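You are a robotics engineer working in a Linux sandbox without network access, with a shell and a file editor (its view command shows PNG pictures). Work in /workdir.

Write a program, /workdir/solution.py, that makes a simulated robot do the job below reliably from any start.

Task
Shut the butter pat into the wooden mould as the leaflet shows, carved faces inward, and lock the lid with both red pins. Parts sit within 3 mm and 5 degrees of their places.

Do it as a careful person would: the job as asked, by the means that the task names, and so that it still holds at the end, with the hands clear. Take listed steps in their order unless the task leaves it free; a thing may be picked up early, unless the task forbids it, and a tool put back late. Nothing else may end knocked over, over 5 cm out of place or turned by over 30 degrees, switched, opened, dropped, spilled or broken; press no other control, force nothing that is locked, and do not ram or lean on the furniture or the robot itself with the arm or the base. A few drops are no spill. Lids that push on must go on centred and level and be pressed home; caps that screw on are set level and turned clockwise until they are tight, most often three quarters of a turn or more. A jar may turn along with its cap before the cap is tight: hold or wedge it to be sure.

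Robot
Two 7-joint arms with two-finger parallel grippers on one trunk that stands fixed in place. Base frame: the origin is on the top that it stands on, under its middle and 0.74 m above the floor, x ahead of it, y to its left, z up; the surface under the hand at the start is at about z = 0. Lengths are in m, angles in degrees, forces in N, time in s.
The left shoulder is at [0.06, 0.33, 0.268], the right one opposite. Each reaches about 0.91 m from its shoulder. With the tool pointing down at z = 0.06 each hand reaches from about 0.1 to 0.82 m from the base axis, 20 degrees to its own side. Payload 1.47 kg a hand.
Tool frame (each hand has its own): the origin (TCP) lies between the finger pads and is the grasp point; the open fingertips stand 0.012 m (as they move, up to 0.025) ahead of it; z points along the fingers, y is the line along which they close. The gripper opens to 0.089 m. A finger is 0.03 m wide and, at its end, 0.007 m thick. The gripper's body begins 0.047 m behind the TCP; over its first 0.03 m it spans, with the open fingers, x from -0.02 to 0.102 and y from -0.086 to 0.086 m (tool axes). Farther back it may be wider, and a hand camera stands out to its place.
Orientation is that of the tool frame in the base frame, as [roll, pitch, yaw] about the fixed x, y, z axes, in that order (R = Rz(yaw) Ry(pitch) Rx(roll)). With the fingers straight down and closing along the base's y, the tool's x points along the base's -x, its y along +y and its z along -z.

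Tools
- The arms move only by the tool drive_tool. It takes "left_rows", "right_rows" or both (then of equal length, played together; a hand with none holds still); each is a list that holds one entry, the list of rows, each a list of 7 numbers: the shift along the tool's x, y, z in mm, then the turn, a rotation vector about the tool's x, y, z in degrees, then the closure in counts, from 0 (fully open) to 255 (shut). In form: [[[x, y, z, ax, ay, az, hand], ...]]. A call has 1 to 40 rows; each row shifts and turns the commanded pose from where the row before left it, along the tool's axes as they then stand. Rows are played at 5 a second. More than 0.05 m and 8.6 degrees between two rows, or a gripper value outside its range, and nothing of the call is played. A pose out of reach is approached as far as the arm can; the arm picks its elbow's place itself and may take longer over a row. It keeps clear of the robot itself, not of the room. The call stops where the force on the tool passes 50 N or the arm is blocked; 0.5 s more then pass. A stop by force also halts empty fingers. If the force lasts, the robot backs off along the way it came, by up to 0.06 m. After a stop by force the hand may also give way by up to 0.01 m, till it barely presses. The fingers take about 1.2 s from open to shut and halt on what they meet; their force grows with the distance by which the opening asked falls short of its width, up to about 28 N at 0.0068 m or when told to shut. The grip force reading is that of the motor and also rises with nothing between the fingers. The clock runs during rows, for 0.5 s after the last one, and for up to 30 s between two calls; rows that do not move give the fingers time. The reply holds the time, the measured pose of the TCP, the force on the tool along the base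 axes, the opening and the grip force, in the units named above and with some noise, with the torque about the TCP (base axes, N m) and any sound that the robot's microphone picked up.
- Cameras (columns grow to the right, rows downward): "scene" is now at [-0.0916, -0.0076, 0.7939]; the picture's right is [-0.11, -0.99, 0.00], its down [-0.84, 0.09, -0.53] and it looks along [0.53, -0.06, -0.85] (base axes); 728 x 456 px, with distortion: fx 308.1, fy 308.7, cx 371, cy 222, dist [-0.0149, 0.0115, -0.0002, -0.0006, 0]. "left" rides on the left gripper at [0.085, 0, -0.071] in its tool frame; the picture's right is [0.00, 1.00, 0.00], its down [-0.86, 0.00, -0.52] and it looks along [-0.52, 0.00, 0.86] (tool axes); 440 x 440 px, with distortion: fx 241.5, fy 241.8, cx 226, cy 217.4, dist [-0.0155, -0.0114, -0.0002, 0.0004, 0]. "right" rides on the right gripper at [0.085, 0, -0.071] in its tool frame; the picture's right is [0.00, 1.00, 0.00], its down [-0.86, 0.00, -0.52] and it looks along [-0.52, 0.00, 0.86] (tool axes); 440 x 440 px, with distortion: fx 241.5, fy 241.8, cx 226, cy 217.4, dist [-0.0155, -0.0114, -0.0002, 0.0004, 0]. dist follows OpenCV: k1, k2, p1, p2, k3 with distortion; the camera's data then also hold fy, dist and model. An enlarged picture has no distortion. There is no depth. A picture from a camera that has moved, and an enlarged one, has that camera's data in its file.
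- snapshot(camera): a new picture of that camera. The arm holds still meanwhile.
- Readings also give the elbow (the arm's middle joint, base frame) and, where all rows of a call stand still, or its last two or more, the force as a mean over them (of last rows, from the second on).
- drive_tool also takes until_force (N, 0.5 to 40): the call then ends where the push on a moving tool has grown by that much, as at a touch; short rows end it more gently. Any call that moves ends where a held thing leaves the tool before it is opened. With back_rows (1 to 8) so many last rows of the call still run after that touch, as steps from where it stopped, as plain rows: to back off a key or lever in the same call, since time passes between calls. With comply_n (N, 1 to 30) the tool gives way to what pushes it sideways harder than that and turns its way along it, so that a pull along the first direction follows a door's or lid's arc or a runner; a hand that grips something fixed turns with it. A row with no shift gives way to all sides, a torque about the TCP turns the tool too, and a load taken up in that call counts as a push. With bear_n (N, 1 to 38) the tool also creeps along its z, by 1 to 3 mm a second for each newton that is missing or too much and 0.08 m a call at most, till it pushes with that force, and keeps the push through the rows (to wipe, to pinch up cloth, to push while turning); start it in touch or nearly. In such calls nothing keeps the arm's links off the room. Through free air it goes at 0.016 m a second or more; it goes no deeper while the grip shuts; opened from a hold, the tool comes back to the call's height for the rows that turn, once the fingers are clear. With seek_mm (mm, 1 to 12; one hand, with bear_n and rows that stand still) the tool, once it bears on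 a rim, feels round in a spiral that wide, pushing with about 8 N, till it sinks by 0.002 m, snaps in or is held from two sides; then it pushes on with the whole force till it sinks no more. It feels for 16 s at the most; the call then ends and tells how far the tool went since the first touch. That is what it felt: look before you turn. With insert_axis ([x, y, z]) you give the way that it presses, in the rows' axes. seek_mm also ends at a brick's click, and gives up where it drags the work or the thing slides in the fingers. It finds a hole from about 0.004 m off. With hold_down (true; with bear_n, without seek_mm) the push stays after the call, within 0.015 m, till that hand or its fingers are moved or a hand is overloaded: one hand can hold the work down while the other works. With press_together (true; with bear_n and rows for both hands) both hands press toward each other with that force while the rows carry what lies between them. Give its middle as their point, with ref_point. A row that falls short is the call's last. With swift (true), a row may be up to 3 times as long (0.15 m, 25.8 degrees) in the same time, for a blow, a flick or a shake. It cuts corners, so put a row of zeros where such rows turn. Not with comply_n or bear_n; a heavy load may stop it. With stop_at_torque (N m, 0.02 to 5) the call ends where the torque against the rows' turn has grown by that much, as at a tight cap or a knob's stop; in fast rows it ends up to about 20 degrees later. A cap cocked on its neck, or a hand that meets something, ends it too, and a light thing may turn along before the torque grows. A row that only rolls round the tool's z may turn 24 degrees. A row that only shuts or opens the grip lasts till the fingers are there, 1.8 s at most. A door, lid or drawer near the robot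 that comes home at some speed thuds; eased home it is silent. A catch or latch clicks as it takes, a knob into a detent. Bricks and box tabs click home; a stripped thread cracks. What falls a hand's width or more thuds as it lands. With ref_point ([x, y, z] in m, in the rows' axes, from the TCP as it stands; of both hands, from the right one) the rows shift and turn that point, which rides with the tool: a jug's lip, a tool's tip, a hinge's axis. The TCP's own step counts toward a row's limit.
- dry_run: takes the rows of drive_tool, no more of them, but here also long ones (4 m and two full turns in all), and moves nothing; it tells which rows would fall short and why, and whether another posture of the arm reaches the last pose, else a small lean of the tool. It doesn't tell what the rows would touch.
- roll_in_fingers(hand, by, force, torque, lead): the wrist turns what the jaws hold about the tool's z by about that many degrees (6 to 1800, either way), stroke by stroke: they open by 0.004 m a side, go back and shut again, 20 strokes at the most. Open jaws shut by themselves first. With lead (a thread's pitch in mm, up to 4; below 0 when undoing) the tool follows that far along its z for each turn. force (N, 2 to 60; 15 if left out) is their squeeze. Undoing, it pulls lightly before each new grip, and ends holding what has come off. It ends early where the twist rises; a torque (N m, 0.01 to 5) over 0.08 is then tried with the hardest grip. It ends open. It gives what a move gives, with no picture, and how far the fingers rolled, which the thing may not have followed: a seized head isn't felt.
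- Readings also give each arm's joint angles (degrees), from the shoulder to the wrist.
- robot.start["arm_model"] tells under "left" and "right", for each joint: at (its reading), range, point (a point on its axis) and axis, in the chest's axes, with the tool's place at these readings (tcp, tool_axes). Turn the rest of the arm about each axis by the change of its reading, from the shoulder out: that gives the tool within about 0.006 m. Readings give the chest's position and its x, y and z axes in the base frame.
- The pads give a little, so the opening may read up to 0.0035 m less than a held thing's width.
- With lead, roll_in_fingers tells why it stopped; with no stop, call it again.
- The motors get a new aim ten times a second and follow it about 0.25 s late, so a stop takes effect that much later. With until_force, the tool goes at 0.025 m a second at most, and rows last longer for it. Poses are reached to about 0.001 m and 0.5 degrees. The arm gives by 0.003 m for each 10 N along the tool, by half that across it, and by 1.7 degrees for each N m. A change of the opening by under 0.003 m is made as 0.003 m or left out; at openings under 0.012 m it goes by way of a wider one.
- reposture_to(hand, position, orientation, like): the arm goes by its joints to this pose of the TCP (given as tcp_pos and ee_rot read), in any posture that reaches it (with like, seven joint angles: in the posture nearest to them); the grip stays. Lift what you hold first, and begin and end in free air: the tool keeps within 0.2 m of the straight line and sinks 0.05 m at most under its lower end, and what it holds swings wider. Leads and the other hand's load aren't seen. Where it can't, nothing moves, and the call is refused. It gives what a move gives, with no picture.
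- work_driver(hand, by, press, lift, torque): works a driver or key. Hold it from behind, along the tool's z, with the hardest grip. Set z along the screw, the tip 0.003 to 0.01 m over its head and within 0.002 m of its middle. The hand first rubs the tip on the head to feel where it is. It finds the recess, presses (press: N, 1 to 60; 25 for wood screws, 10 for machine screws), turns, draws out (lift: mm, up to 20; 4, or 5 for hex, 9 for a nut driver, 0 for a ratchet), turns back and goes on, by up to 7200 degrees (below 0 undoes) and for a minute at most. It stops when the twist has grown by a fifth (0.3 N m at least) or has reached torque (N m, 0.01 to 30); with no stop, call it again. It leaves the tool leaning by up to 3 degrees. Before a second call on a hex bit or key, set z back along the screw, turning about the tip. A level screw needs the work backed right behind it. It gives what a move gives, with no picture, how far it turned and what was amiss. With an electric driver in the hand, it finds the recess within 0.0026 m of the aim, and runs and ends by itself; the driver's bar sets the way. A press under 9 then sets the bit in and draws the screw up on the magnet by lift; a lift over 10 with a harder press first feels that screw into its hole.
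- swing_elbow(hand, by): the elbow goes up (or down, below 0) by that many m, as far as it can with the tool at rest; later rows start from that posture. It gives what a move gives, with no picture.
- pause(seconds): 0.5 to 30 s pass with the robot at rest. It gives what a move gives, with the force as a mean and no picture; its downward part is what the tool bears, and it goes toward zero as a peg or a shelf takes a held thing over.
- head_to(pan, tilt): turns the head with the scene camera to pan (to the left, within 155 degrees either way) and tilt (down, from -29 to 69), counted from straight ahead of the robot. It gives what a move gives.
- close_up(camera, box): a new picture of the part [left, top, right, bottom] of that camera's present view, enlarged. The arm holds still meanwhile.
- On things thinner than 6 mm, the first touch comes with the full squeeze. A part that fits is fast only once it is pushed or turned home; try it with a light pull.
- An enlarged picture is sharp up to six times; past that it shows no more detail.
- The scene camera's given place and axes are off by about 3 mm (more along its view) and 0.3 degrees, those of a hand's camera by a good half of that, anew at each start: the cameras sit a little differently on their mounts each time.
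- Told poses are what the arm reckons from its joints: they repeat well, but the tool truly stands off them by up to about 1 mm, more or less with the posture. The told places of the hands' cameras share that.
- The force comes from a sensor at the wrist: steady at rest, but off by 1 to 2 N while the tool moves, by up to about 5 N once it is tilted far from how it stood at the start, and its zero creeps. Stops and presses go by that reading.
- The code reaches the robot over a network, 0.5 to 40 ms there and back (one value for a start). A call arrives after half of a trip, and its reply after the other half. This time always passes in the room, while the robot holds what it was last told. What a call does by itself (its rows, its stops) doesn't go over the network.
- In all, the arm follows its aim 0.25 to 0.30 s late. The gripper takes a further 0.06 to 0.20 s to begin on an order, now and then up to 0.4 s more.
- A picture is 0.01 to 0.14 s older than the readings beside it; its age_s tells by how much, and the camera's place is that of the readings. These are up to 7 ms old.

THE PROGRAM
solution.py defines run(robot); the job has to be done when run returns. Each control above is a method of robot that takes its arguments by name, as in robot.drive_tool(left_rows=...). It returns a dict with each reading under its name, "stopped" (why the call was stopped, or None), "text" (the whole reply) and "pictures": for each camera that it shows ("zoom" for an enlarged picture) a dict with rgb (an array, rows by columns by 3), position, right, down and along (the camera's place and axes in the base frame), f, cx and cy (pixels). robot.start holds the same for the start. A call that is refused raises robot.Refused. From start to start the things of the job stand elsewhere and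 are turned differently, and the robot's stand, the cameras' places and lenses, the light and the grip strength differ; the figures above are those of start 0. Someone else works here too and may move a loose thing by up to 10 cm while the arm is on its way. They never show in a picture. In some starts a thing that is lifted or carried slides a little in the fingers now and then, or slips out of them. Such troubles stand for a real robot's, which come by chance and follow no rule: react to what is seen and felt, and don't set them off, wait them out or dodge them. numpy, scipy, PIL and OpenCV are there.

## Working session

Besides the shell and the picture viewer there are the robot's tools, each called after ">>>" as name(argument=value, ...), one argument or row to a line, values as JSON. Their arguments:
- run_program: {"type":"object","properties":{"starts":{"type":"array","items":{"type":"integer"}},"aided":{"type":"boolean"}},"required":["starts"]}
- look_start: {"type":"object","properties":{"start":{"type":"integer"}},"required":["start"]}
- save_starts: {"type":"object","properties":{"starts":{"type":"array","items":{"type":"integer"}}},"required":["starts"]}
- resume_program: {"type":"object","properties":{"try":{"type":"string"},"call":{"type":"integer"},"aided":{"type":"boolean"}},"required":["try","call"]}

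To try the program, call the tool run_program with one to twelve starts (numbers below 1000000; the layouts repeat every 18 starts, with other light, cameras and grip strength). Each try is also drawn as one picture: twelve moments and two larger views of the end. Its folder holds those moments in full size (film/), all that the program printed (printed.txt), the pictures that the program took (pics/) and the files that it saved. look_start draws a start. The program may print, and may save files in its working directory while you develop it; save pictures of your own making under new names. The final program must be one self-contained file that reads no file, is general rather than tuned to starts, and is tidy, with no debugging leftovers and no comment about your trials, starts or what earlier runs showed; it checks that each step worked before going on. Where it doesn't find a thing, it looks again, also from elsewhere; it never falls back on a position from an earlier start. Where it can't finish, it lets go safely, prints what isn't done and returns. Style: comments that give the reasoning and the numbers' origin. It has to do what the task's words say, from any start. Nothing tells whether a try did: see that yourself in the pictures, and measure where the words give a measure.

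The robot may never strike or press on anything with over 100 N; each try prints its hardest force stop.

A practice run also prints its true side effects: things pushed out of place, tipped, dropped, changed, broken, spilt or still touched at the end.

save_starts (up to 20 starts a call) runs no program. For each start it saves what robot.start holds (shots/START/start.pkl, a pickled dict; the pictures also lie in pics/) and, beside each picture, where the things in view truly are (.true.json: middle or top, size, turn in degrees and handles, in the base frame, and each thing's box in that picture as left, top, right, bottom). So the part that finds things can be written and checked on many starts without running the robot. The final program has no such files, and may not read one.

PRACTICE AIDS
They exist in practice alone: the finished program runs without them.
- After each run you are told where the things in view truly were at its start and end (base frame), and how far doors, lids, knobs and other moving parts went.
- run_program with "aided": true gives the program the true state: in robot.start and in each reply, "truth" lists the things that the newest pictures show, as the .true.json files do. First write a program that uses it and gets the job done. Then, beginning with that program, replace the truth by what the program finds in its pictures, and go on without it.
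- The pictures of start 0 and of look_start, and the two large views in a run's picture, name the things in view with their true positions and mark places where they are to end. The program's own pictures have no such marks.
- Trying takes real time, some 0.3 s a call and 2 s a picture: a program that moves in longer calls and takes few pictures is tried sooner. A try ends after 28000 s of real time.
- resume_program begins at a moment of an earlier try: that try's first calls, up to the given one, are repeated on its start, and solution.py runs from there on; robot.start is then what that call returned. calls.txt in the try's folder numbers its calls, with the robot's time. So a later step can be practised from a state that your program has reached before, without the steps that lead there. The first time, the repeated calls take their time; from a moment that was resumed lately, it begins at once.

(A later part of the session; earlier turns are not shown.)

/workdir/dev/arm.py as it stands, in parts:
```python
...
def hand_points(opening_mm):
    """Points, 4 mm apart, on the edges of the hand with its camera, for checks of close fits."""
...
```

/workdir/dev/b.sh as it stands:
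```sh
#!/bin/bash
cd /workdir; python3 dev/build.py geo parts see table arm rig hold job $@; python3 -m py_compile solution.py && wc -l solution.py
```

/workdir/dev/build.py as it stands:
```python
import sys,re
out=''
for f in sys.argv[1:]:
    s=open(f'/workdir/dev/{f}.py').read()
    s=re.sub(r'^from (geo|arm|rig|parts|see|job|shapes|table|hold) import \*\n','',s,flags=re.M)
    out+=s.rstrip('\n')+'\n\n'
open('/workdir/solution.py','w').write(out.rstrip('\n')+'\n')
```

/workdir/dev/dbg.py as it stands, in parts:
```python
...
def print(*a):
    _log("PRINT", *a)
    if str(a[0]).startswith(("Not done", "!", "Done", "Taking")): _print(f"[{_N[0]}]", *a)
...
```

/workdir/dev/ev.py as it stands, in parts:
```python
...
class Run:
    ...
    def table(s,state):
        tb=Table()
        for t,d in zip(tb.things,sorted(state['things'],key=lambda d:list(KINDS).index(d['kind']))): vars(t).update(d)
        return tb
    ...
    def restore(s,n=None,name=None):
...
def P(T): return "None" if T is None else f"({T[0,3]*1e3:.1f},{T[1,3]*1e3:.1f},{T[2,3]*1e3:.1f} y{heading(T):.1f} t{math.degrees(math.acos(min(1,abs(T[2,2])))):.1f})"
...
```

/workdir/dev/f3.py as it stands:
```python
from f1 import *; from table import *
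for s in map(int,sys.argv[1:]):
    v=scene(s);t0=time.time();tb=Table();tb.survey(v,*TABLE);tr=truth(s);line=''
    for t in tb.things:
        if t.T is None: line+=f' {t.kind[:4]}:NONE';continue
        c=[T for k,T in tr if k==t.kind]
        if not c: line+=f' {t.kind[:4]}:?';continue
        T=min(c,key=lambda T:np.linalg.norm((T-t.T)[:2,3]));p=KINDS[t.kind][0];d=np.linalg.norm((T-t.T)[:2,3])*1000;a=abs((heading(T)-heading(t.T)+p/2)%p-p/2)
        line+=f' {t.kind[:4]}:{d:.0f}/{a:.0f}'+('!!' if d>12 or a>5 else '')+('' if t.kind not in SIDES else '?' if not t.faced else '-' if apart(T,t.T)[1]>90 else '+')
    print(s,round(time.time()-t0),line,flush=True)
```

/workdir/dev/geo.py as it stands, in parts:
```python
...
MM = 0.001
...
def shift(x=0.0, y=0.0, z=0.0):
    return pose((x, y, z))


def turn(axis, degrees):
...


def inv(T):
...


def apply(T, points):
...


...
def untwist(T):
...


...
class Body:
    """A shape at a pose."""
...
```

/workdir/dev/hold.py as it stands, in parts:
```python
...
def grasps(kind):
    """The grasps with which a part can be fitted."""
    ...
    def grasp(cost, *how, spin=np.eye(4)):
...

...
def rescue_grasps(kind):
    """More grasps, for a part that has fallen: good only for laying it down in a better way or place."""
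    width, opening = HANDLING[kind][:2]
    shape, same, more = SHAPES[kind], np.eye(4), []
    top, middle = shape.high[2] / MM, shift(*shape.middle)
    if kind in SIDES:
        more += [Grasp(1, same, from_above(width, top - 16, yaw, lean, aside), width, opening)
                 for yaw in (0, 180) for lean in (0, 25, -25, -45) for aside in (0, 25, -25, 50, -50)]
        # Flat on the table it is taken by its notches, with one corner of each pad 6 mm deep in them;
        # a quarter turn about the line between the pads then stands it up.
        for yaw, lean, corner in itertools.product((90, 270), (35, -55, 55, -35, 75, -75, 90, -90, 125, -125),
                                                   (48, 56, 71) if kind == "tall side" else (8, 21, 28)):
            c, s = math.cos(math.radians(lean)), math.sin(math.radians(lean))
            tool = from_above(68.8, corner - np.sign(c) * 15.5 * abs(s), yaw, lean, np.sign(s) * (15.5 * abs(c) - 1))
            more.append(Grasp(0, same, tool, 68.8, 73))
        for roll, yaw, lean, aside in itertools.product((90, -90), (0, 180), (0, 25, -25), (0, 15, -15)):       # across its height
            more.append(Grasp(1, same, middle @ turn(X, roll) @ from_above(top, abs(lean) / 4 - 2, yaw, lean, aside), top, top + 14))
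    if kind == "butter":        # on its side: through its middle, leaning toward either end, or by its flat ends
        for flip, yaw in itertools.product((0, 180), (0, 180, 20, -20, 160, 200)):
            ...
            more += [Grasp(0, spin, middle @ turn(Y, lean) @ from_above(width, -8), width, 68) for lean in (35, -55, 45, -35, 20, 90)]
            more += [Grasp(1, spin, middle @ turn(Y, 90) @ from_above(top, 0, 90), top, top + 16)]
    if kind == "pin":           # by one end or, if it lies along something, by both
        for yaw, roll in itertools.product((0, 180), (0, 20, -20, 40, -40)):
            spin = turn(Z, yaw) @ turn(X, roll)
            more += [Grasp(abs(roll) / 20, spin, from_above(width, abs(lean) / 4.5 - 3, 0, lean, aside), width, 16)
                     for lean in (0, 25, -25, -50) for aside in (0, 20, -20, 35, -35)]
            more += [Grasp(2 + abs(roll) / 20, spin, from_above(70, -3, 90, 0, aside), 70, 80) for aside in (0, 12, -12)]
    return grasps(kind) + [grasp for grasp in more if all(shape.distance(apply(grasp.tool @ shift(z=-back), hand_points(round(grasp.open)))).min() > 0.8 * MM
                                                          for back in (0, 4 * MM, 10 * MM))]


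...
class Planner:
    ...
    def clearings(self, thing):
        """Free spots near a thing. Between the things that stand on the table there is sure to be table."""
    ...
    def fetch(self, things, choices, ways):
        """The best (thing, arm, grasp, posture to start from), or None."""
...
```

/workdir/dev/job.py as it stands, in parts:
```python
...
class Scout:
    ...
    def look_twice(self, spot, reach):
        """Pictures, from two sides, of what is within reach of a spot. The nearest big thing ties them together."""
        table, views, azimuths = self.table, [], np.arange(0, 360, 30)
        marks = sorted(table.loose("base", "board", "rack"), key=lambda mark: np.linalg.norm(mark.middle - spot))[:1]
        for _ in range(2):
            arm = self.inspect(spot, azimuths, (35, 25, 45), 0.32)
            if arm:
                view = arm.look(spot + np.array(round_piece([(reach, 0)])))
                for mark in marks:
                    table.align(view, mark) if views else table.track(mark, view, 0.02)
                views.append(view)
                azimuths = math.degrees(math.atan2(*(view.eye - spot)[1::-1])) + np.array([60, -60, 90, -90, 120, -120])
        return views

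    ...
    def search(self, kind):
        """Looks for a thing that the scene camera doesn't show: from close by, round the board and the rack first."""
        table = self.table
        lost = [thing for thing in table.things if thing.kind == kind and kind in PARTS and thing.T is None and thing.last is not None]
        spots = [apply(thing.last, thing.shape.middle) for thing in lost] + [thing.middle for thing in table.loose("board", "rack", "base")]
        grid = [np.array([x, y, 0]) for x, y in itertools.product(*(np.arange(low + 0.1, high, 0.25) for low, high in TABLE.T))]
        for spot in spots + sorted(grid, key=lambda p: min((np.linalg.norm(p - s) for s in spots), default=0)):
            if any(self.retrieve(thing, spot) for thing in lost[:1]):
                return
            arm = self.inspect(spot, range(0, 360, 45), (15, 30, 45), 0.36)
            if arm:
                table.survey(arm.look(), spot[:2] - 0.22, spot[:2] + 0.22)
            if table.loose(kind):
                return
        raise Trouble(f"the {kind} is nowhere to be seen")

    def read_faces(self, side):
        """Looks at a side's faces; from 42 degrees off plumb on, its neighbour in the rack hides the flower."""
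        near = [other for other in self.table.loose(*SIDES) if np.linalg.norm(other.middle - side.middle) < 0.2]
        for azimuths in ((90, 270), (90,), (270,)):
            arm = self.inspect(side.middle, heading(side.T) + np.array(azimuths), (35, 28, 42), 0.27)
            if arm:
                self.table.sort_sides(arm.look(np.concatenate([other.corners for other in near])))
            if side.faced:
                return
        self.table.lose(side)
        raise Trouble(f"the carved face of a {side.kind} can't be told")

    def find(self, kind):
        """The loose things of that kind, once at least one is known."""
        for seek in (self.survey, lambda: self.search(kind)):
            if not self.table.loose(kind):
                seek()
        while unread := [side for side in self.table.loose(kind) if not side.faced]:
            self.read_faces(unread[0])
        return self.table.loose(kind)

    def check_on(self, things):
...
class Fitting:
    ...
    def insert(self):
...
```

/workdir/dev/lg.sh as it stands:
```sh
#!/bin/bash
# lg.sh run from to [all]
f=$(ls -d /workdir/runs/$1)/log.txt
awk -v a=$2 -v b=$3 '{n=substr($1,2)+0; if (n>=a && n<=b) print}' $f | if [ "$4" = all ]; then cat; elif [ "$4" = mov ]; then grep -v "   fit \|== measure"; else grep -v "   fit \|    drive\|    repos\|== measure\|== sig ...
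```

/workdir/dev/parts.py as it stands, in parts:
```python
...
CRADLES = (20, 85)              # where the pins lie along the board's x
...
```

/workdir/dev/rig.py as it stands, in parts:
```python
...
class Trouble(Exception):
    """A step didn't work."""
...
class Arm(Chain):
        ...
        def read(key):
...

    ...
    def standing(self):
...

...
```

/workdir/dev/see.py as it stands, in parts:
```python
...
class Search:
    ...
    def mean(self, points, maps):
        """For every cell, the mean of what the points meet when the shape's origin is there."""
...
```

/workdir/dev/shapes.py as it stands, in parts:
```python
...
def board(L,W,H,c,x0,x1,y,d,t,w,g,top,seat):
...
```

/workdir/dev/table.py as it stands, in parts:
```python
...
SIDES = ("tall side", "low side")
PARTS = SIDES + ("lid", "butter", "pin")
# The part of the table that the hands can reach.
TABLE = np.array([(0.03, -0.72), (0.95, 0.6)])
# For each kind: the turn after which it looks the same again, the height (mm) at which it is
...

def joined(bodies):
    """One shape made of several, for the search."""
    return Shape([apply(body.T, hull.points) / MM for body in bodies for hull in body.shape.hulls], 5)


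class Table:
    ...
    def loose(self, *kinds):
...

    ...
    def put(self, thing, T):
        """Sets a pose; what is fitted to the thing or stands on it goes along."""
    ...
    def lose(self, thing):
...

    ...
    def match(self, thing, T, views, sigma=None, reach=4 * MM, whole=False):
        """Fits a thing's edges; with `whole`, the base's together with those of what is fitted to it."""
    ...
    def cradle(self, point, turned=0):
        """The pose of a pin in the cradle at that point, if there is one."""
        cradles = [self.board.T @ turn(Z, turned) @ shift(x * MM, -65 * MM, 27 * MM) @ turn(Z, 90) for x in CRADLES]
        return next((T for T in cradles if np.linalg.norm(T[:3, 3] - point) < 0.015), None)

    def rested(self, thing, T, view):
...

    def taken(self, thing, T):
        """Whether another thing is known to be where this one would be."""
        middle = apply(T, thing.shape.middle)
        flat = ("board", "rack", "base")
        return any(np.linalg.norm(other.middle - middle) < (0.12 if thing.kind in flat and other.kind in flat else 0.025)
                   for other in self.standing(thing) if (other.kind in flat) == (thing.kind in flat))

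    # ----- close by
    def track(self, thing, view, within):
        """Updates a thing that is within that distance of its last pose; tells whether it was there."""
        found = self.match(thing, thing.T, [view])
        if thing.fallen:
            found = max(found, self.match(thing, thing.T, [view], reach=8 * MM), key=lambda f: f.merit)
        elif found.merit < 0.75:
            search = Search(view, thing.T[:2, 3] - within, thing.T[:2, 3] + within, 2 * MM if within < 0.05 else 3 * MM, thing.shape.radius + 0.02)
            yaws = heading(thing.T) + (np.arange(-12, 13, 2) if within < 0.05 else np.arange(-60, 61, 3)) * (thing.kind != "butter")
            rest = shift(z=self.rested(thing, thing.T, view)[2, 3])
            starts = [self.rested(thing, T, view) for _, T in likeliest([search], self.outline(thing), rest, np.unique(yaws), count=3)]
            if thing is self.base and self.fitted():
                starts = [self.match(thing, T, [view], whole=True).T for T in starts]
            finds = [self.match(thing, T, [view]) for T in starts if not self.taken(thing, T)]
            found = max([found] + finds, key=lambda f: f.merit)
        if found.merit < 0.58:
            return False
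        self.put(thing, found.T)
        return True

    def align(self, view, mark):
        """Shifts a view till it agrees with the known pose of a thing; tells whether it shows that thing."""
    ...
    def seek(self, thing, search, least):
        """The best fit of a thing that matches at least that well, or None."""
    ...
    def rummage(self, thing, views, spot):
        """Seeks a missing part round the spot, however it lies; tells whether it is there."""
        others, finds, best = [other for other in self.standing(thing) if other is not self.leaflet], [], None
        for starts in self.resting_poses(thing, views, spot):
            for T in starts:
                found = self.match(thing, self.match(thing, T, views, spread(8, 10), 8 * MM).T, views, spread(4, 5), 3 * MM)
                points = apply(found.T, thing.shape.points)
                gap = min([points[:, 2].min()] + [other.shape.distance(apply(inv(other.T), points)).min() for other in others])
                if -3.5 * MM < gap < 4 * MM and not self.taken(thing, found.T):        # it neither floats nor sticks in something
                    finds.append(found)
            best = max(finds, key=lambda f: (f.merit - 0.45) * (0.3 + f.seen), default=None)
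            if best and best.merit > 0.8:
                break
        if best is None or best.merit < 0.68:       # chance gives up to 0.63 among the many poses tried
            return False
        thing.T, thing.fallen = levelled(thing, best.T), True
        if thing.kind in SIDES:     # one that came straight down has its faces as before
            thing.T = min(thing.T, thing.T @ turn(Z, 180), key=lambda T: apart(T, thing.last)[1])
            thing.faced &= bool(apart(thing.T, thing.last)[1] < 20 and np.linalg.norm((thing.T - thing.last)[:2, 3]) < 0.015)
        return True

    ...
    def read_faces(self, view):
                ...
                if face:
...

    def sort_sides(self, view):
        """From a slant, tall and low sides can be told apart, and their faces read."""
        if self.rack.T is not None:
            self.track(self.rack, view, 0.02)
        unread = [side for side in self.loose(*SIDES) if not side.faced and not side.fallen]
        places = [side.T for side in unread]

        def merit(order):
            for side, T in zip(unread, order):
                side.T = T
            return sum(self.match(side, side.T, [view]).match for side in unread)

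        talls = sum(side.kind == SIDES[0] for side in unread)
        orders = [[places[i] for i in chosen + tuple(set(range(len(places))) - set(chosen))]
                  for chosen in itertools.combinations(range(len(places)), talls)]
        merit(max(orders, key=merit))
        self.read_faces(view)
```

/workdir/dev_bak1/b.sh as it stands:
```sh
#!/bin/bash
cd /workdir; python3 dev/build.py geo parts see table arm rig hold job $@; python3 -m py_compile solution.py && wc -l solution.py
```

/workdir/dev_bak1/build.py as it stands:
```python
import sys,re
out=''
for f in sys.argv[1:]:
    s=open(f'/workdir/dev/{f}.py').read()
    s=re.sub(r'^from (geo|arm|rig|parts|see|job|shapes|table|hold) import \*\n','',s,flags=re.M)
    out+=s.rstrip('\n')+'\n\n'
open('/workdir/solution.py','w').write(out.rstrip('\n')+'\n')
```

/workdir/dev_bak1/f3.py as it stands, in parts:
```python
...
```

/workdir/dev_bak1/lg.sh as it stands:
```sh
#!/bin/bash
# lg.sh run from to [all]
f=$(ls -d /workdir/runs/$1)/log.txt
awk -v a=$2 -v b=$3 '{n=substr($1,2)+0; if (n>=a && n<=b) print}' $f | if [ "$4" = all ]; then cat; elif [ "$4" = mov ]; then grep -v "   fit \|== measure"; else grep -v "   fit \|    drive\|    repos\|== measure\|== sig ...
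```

```bash
cd /workdir; cat > dev/q3.py <<'E'
import sys; sys.path.insert(0,'/workdir/dev')
from ev import *
for name in sys.argv[1:]:
    R=Run(name)
    for a in R.log['last']['arms']: print(name,a['calibrated'],untwist(a['correction'])*[1e3,1e3,1e3,57.3,57.3,57.3])
    z={}
    for e in R.ev:
        k=e['state']['things'][e['i']]['kind']
        if k in('base','board','rack') and len(e['views'])==1 and e['views'][0] and e['match']>.75 and e['seen']>.4: z.setdefault(e['views'][0][1],[]).append(e['T'][2,3]*1e3)
    print({k:(len(v),round(np.mean(v),2),round(np.std(v),2)) for k,v in z.items()})
E
python3 dev/q3.py 020_start75 020_start76 020_start77 020_start79 019_start67 019_start71 019_start72 019_start74; dev/lg.sh 020_start79 1117 1125 all | grep -v "fit pin" | cut -c1-150
```

```text
020_start75 True [ 0.5  -0.25 -2.84 -0.01  0.03 -0.02]
020_start75 True [ 0.08 -1.1  -0.6  -0.    0.    0.06]
{'left': (124, np.float64(-1.21), np.float64(0.41)), 'right': (35, np.float64(-0.66), np.float64(0.51))}
020_start76 True [-1.14 -1.55 -0.44  0.04 -0.07 -0.06]
020_start76 True [-0.63  0.12  0.97 -0.03  0.03  0.1 ]
{'left': (103, np.float64(-0.91), np.float64(0.25)), 'right': (57, np.float64(-2.22), np.float64(0.65))}
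020_start77 True [ 0.38 -0.03  1.02 -0.01  0.03 -0.01]
020_start77 True [-0.62 -1.48 -0.63  0.02 -0.01  0.12]
{'left': (187, np.float64(-0.13), np.float64(0.35)), 'right': (65, np.float64(-0.9), np.float64(0.46))}
020_start79 True [-3.15  0.9   0.62 -0.05 -0.07  0.1 ]
020_start79 True [-1.49  1.59 -0.62 -0.06 -0.09 -0.08]
{'left': (123, np.float64(-1.44), np.float64(1.02)), 'right': (103, np.float64(-1.87), np.float64(0.51))}
019_start67 True [ 0.38 -1.32  4.13  0.04  0.06  0.09]
019_start67 True [ 0.78  1.64  0.68 -0.07  0.03  0.01]
{'left': (54, np.float64(-1.27), np.float64(0.43)), 'right': (66, np.float64(-1.46), np.float64(0.54))}
019_start71 True [ 0.71 -0.37  0.71  0.02  0.05  0.01]
019_start71 True [-1.43 -0.93 -0.97  0.01 -0.03  0.04]
{'left': (47, np.float64(-0.67), np.float64(0.33)), 'right': (34, np.float64(-1.32), np.float64(0.64))}
019_start72 True [ 0.95  0.69  3.51 -0.01  0.07  0.02]
019_start72 True [ 0.87  2.71  1.78 -0.08  0.01 -0.08]
{'left': (31, np.float64(-1.12), np.float64(0.49)), 'right': (43, np.float64(-2.03), np.float64(0.76))}
019_start74 True [-0.47 -0.66  2.14  0.01  0.05  0.06]
019_start74 True [ 0.73  1.05 -2.46 -0.04  0.01  0.  ]
{'left': (37, np.float64(-1.34), np.float64(0.47)), 'right': (54, np.float64(-1.45), np.float64(0.51))}
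[1117 1800s] TROUBLE in choose no hand can take the pin
[1117 1800s] TROUBLE in approach no hand can take the pin
[1117 1800s] TROUBLE in run no hand can take the pin
[1117 1800s] PRINT Taking stock again, as no hand can take the pin.
[1117 1800s] == recover pin
[1117 1800s] == clear_hand pin
[1117 1800s] == withdraw pin
[1118 1802s]     drive l 2 (469.9,-10.1,165.7 y45.0 t36.0) F[ 0.6 -1.1  0.6] o20.1 g0.1  
[1118 1802s] == retrieve  pin
[1118 1802s] == look_twice   0.15
[1119 1803s]     repos l 0 (392.0,-24.5,181.8 y30.4 t56.1) F[ 0.6 -0.8  0.3] o20.1 g0.0  dq3
[1120 1803s]      fit base 1 m0.85 q0.78 s0.13 (334.1,118.5,-1.8 y161.4 t0.3) [ 0.22 -1.83 -0.43 -0.1  -0.06 -1.5 ]
[1121 1806s]     repos l 0 (537.2,470.9,372.8 y61.7 t27.5) F[ 0.5 -1.   0.7] o20.1 g0.1  dq13
[1122 1809s]     repos l 0 (187.5,850.3,369.4 y75.3 t4.3) F[ 0.2 -0.8  0.5] o20.1 g0.0  dq8
[1123 1812s]     repos r 0 (567.8,-406.1,492.0 y-60.6 t36.3) F[ 0.7 -2.2  0. ] o0.0 g21.1  dq2
[1124 1814s]     repos r 0 (392.3,149.1,182.3 y-30.8 t56.1) F[ 1.2 -1.7 -0.5] o0.0 g21.0  dq1
[1125 1814s]      fit base 1 m0.91 q0.83 s0.11 (331.5,118.9,-3.2 y162.7 t0.0) [ 2.57  0.42 -1.35  0.23  0.14  1.29]
[1125 1814s]       found None True
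[1125 1814s] == survey 
```

```bash
cd /workdir; python3 - <<'E'
import re
p='dev/table.py';s=open(p).read()
s=s.replace('''        """The pose of a pin in the cradle at that point, if there is one."""
        cradles = [self.board.T @ turn(Z, turned) @ shift(x * MM, -65 * MM, 27 * MM) @ turn(Z, 90) for x in CRADLES]
''','''        """The pose of a pin in the cradle at that point, if there is one."""
        cradles = [self.board.T @ turn(Z, turned) @ shift(x * MM, -65 * MM, 27 * MM) @ turn(Z, 90)
                   for x in CRADLES if self.board.T is not None]
''')
s=s.replace('''    def taken(self, thing, T):
        """Whether another thing is known to be where this one would be."""
        middle = apply(T, thing.shape.middle)
        flat = ("board", "rack", "base")
        return any(np.linalg.norm(other.middle - middle) < (0.12 if thing.kind in flat and other.kind in flat else 0.025)
                   for other in self.standing(thing) if (other.kind in flat) == (thing.kind in flat))
''','''    def settled(self, thing, T, within):
        """Sets a stray part down on what is under it, if that changes its height by less than `within`."""
        others = [other for other in self.standing(thing) if other is not self.leaflet]
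        poses = [shift(z=lift) @ T for lift in np.arange(-within, within, 0.5 * MM)]
        free = [gap(Body(thing.shape, P), others) > 0 for P in poses]
        return poses[free.index(True)] if any(free) and not free[0] else T

    def taken(self, thing, T):
        """Whether another thing is known to be where this one would be."""
        middle = apply(T, thing.shape.middle)
        if thing.kind in FLAT:
            return any(np.linalg.norm(other.middle - middle) < 0.12 for other in self.standing(thing) if other.kind in FLAT)
        return any(np.linalg.norm(other.middle - middle) < 0.025 or other.shape.distance(apply(inv(other.T), middle)) < 2 * MM
                   for other in self.standing(thing) if other.kind in PARTS)
''')
s=s.replace('''PARTS = SIDES + ("lid", "butter", "pin")
''','''PARTS = SIDES + ("lid", "butter", "pin")
FLAT = ("base", "board", "rack")
''')
s=s.replace('''def joined(bodies):''','''def gap(body, others):
    """The least distance of a body's edges from the table and the others; negative where it sticks in one."""
    points = apply(body.T, body.shape.points)
    return min([points[:, 2].min()] + [other.shape.distance(apply(inv(other.T), points)).min() for other in others])


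def joined(bodies):''')
s=s.replace('''        if found.merit < 0.58:
            return False
        self.put(thing, found.T)
        return True
''','''        if found.merit < 0.58:
            return False
        stray = thing.fallen or thing.kind == "pin" and self.cradle(thing.middle) is None
        self.put(thing, self.settled(thing, found.T, 4 * MM) if stray else found.T)
        return True
''')
s=s.replace('''        others, finds, best = [other for other in self.standing(thing) if other is not self.leaflet], [], None
''','''        others, finds, best = [other for other in self.standing(thing) if other is not self.leaflet], [], None
        firm = [other for other in others if other.kind in FLAT or other.seat is not None]      # it may have knocked the rest aside
''')
s=s.replace('''                points = apply(found.T, thing.shape.points)
                gap = min([points[:, 2].min()] + [other.shape.distance(apply(inv(other.T), points)).min() for other in others])
                if -3.5 * MM < gap < 4 * MM and not self.taken(thing, found.T):        # it neither floats nor sticks in something
                    finds.append(found)
''','''                # The two cameras disagree by up to 5 mm, which makes 9 mm in height.
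                body = Body(thing.shape, self.settled(thing, found.T, 9 * MM) if found.merit > 0.68 else found.T)
                if gap(body, firm) > -3.5 * MM and gap(body, others) < 4 * MM and not self.taken(thing, body.T):
                    finds.append(found._replace(T=body.T))      # it neither sticks in something nor floats
''')
s=s.replace('''        unread = [side for side in self.loose(*SIDES) if not side.faced and not side.fallen]
        places = [side.T for side in unread]

        def merit(order):
            for side, T in zip(unread, order):
                side.T = T
            return sum(self.match(side, side.T, [view]).match for side in unread)
''','''        unread = [side for side in self.things if side.kind in SIDES and side.seat is None and (side.T is None or not (side.faced or side.fallen))]
        places = [side.T for side in unread]

        def merit(order):
            for side, T in zip(unread, order):
                side.T, side.faced, side.fallen = T, False, False
            return sum(self.match(side, side.T, [view]).match for side in unread if side.T is not None)
''')
open(p,'w').write(s)
p='dev/hold.py';s=open(p).read()
s=s.replace("(35, -55, 55, -35, 75, -75, 90, -90, 125, -125),","(35, -55, 55, -35, 75, -75, 90, -90, 125, -125, 145, -145),")
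s=s.replace('''    return grasps(kind) + [grasp for grasp in more if all(shape.distance(apply(grasp.tool @ shift(z=-back), hand_points(round(grasp.open)))).min() > 0.8 * MM
                                                          for back in (0, 4 * MM, 10 * MM))]
''','''
    def distance(grasp, opening, back=0):
        return shape.distance(apply(grasp.tool @ shift(z=-back * MM), hand_points(round(opening)))).min()

    return grasps(kind) + [grasp for grasp in more if distance(grasp, grasp.width - 5) < -1 * MM
                           and all(distance(grasp, grasp.open, back) > 0.8 * MM for back in (0, 4, 10))]
''')
open(p,'w').write(s)
E
grep -n "gap\b" dev/arm.py dev/rig.py dev/hold.py dev/job.py | head -30; git -C /workdir status 2>/dev/null | head -1; cat > dev/q4.py <<'E'
import sys; sys.path.insert(0,'/workdir/dev')
from ev import *
for k in PARTS:
    g=rescue_grasps(k);print(k,len(g),collections.Counter(x.width for x in g))
E
python3 dev/q4.py; cat dev/p3.py
```

```text
dev/arm.py:54:def hand_gap(T, opening, bodies):
dev/arm.py:57:    gap = points[:, 2].min()
dev/arm.py:62:            gap = min(gap, body.shape.distance(local).min())
dev/arm.py:63:    return min(gap, 0.02)
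dev/arm.py:196:    def self_gap(self, balls):
dev/arm.py:211:def room_gap(balls, bodies):
dev/rig.py:114:        gap = np.minimum.reduce([self.self_gap(balls), ball_gaps(balls, avoid).min((1, 2)) - 0.005,
dev/rig.py:115:                                 self.rig.gap(balls[:, 10:len(LINK_BALLS)], bodies) - 0.005])
dev/rig.py:116:        return np.where(gap > 0.01, self.strain(q) + (np.maximum(0, 0.04 - gap) / 0.02) ** 2, np.inf)
dev/rig.py:149:        def gap(q):
dev/rig.py:151:            return np.minimum.reduce([self.self_gap(balls) + 0.005, ball_gaps(balls, other).min((1, 2)) - 0.01,
dev/rig.py:152:                                      self.rig.gap(balls[:, 10:], bodies), (balls[:, 10:, 2] - balls[:, 10:, 3]).min(1) - 0.05])
dev/rig.py:155:        allowed = np.minimum(gap(ends) - 0.003, 0.025)
dev/rig.py:162:            return (-self.frames(q)[0][:, 6, 2, 2] > math.cos(lean)).all() and (gap(q) > needed).all()
dev/rig.py:274:    def gap(self, balls, bodies):
dev/rig.py:277:        return np.minimum(room_gap(balls, bodies), np.maximum(-outside, balls[..., 2] - 0.3 - balls[..., 3]).min(-1))
dev/hold.py:154:                                         if all(hand_gap(off_seat(kind, seat, distance) @ tool, opening * MM, bodies) > CLEARANCE
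dev/hold.py:169:        return poses if all(hand_gap(T, HANDLING[kind].release * MM, loose) > 5 * MM for T in poses) else None
dev/hold.py:198:            fall = max(0, 1.1 * CLEARANCE - hand_gap(rest @ grasp.tool, grasp.open * MM, ()))       # where the fingers meet the table first
dev/hold.py:205:                    if all(hand_gap(T, grasp.open * MM, bodies) > CLEARANCE for T in way + [shift(z=0.04) @ at]):
dev/hold.py:227:                    if self.rig.gap(np.concatenate([placed(T, riders) for T in swept]), bodies) < 5 * MM:
dev/hold.py:243:        """The least gap round the hand as it comes down on the thing, shuts and lifts it."""
dev/hold.py:244:        (_, T, after), bodies, gap = self.reach(thing, grasp), self.table.standing(thing), np.inf
dev/hold.py:246:            gap = min(gap, hand_gap(hand, opening * MM, bodies))
dev/hold.py:247:            if gap < 0:
dev/hold.py:249:        return gap
dev/hold.py:291:            if toll < least and self.rig.gap(placed(T, riders), bodies) > 0.03:
tall side 130 Counter({68.8: 48, 10: 46, np.float64(68.0): 36})
low side 142 Counter({68.8: 60, 10: 46, np.float64(60.0): 36})
lid 20 Counter({30: 20})
butter 132 Counter({56: 120, np.float64(46.0): 12})
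pin 288 Counter({10: 278, 70: 10})
from p2 import *
ORD=['tall side']*2+['low side']*2+['butter','lid','pin','pin']
def case(s,step,att,rng,onbase=False):
    rig,tb=setup(s);P=Planner(rig,tb)
    for k in ORD[:step]:
        th=next(t for t in tb.things if t.kind==k and t.seat is None);th.seat=P.free_seats(k)[0];th.T=tb.base.T@th.seat
    k=ORD[step];th=next(t for t in tb.things if t.kind==k and t.seat is None)
    for _ in range(3000):
        u=rng.random();p=th.middle*u+tb.base.middle*(1-u)+rng.normal(0,.04,3) if not onbase else tb.base.middle+rng.normal(0,.02,3)
        rest=turn(Z,rng.random()*360)@att@shift(*-th.shape.middle);rest[2,3]-=apply(rest,th.shape.corners)[:,2].min()
        T=shift(p[0],p[1],.018*onbase)@rest;pts=apply(T,th.shape.points)
        if all(o.shape.distance(apply(inv(o.T),pts+.002*Z)).min()>.0005 for o in tb.standing(th)): break
    else: return 'nospot'
    th.T=levelled(th,T);th.fallen=True;t0=time.time()
    near=min(o.shape.distance(apply(inv(o.T),pts)).min() for o in tb.standing(th))
    plan=P.fetch([th],grasps(k),P.ways_in)
    if plan: return f'direct({time.time()-t0:.0f}s)'
    spots=P.clearings(th);ways=functools.partial(P.ways_down,spots=spots)
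    plan=P.fetch([th],rescue_grasps(k),ways)
    if not plan: return f'NONE(gap{near*1e3:.0f} sp{len(spots)} {time.time()-t0:.0f}s)'
    th,arm,g,q=plan;poses=P.reach(th,g);q,c=arm.flow(q[None],poses,arm.riders(.03),tb.standing(th))
    d=P.delivery(arm,th,g,poses[-1],q,np.zeros(1),ways)
    return f'rescue(w{g.width:.0f} up{d.goal[2,2]:.0f} d{d.cost:.0f}{"" if isinstance(d.route,list) else "J"} {time.time()-t0:.0f}s)'
rng=np.random.default_rng(int(sys.argv[1]))
CASES=dict(tallflat=(0,turn(X,90),False),tallflatbase=(0,turn(X,90),True),lowflat=(2,turn(X,-90),False),tallup=(1,np.eye(4),False),butterside=(4,turn(Y,90),False),butterup=(4,np.eye(4),False),lidup=(5,np.eye(4),False),pin=(6,np.eye(4),False))
print({k:len(rescue_grasps(k)) for k in PARTS})
for name in sys.argv[2:]:
    step,att,ob=CASES[name];print(name,*[f'{s}:{case(s,step,att,rng,ob)}' for s in (0,1,2,3,7,11,13,17)],flush=True)
```

```bash
cd /workdir; python3 - <<'E'
p='dev/table.py';s=open(p).read()
s=s.replace("def gap(body, others):","def edge_gap(body, others):").replace("[gap(Body(","[edge_gap(Body(").replace("if gap(body, firm)","if edge_gap(body, firm)").replace("and gap(body, others)","and edge_gap(body, others)")
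open(p,'w').write(s)
p='dev/job.py';s=open(p).read()
s=s.replace('''            if table.loose(kind):
                return
        raise Trouble(f"the {kind} is nowhere to be seen")
''','''            if table.loose(kind):
                return
''')
s=s.replace('''            if side.faced:
                return
        self.table.lose(side)''','''            if side.faced or side.T is None:        # it may have turned out to be of the other kind
                return
        self.table.lose(side)''')
s=s.replace('''        for seek in (self.survey, lambda: self.search(kind)):
            if not self.table.loose(kind):
                seek()
        while unread := [side for side in self.table.loose(kind) if not side.faced]:
            self.read_faces(unread[0])
        return self.table.loose(kind)
''','''        for seek in (None, self.survey, lambda: self.search(kind)):
            if seek:
                seek()
            while unread := [side for side in self.table.loose(kind) if not side.faced]:
                self.read_faces(unread[0])
            if self.table.loose(kind):
                return self.table.loose(kind)
        raise Trouble(f"the {kind} is nowhere to be seen")
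''')
s=s.replace('''table.loose("base", "board", "rack")''','''table.loose(*FLAT)''')
open(p,'w').write(s)
E
cat > dev/q1.py <<'E'
import sys; sys.path.insert(0,'/workdir/dev')
from ev import *
for name,a,b in (('020_start75',767,790),('020_start76',985,985),('020_start79',1117,1117),('020_start79',1015,1015)):
    R=Run(name)
    rig,tb,sc,f=R.restore(*[k for k in R.log['states'] if a<=k[0]<=b and k[1]=='choose'][0])
    pl=sc.planner
    for pin in tb.loose('pin'):
        T0=pin.T;pin.T=tb.settled(pin,pin.T,4*MM);t0=time.time()
        plan=pl.fetch([pin],grasps('pin'),pl.ways_in)
        print(name,P(T0),P(pin.T),plan and (plan[1].name,plan[2].cost),round(time.time()-t0,1))
R=Run('020_start77');k=[k for k in R.log['states'] if 1444<=k[0]<=1493 and k[1]=='choose'][0];rig,tb,sc,f=R.restore(*k);pl=sc.planner
for t in tb.loose('low side'):
    print(P(t.T),t.T[2,2],t.fallen);t0=time.time()
    plan=pl.fetch([t],rescue_grasps('low side'),functools.partial(pl.ways_down,spots=pl.clearings(t)));print(plan and (plan[1].name,plan[2].width),time.time()-t0)
E
python3 dev/q1.py; python3 dev/f3.py 36 37 41 49 53 2>&1 | tail -12
```

```text
020_start75 (219.0,-0.4,3.8 y150.6 t0.0) (219.0,-0.4,5.3 y150.6 t0.0) ('right', 1.0) 1.7
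020_start75 (304.1,-55.1,2.8 y47.3 t0.0) (304.1,-55.1,5.3 y47.3 t0.0) ('left', 1.0) 0.6
020_start76 (520.6,81.6,3.7 y89.8 t0.6) (520.6,81.6,5.7 y89.8 t0.6) ('left', 1.0) 0.5
020_start76 (664.1,-253.9,2.8 y-133.2 t0.3) (664.1,-253.9,5.3 y-133.2 t0.3) ('right', 1.0) 0.3
36 9  leaf:5/0 base:5/0 boar:5/0 rack:5/0 tall:8/0? tall:55/0!!? low :5/1? low :56/1!!? lid:5/0 butt:7/0 pin:5/0 pin:5/0
37 9  leaf:13/1!! base:2/0 boar:5/0 rack:2/1 tall:1/0- tall:2/0- low :1/0- low :2/0- lid:1/0 butt:3/0 pin:5/0 pin:5/0
41 9  leaf:3/0 base:1/0 boar:2/0 rack:2/0 tall:2/0- tall:2/0- low :2/0- low :2/0- lid:1/0 butt:2/0 pin:2/0 pin:2/0
49 10  leaf:? base:2/0 boar:1/2 rack:1/0 tall:1/0- tall:3/0- low :0/0- low :1/0- lid:1/0 butt:NONE pin:4/2 pin:NONE
53 10  leaf:? base:7/0 boar:8/0 rack:7/0 tall:7/0- tall:7/0- low :7/0- low :7/0- lid:15/2!! butt:NONE pin:NONE pin:NONETraceback (most recent call last):
  File "/workdir/dev/q1.py", line 5, in <module>
    rig,tb,sc,f=R.restore(*[k for k in R.log['states'] if a<=k[0]<=b and k[1]=='choose'][0])
                           ~~~~~~~~~~~~~~~~~~~~~~~~~~~~~~~~~~~~~~~~~~~~~~~~~~~~~~~~~~~~~^^^
IndexError: list index out of range
```

```bash
cd /workdir; sed -i "s/(('020_start75',767,790),('020_start76',985,985),('020_start79',1117,1117),('020_start79',1015,1015))/(('020_start79',1092,1117),('020_start79',1000,1015))/" dev/q1.py; python3 dev/q1.py
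```

```text
020_start79 (543.0,60.7,7.9 y0.4 t1.0) (543.0,60.7,5.9 y0.4 t1.0) ('left', 1.0) 0.5
020_start79 (271.5,-170.7,12.6 y-168.2 t0.7) (271.5,-170.7,14.1 y-168.2 t0.7) ('left', 1.0) 0.4
(240.8,377.5,9.7 y102.4 t6.6) 0.9933101305029924 False
('right', 10) 2.3387258052825928
(237.5,94.1,77.7 y-8.5 t0.3) -0.9999887297129044 True
('right', 68.8) 2.2520928382873535
```

```bash
cd /workdir; dev/b.sh dbg; grep -c DROPPED solution.py
```

```text
2347 solution.py
0
```

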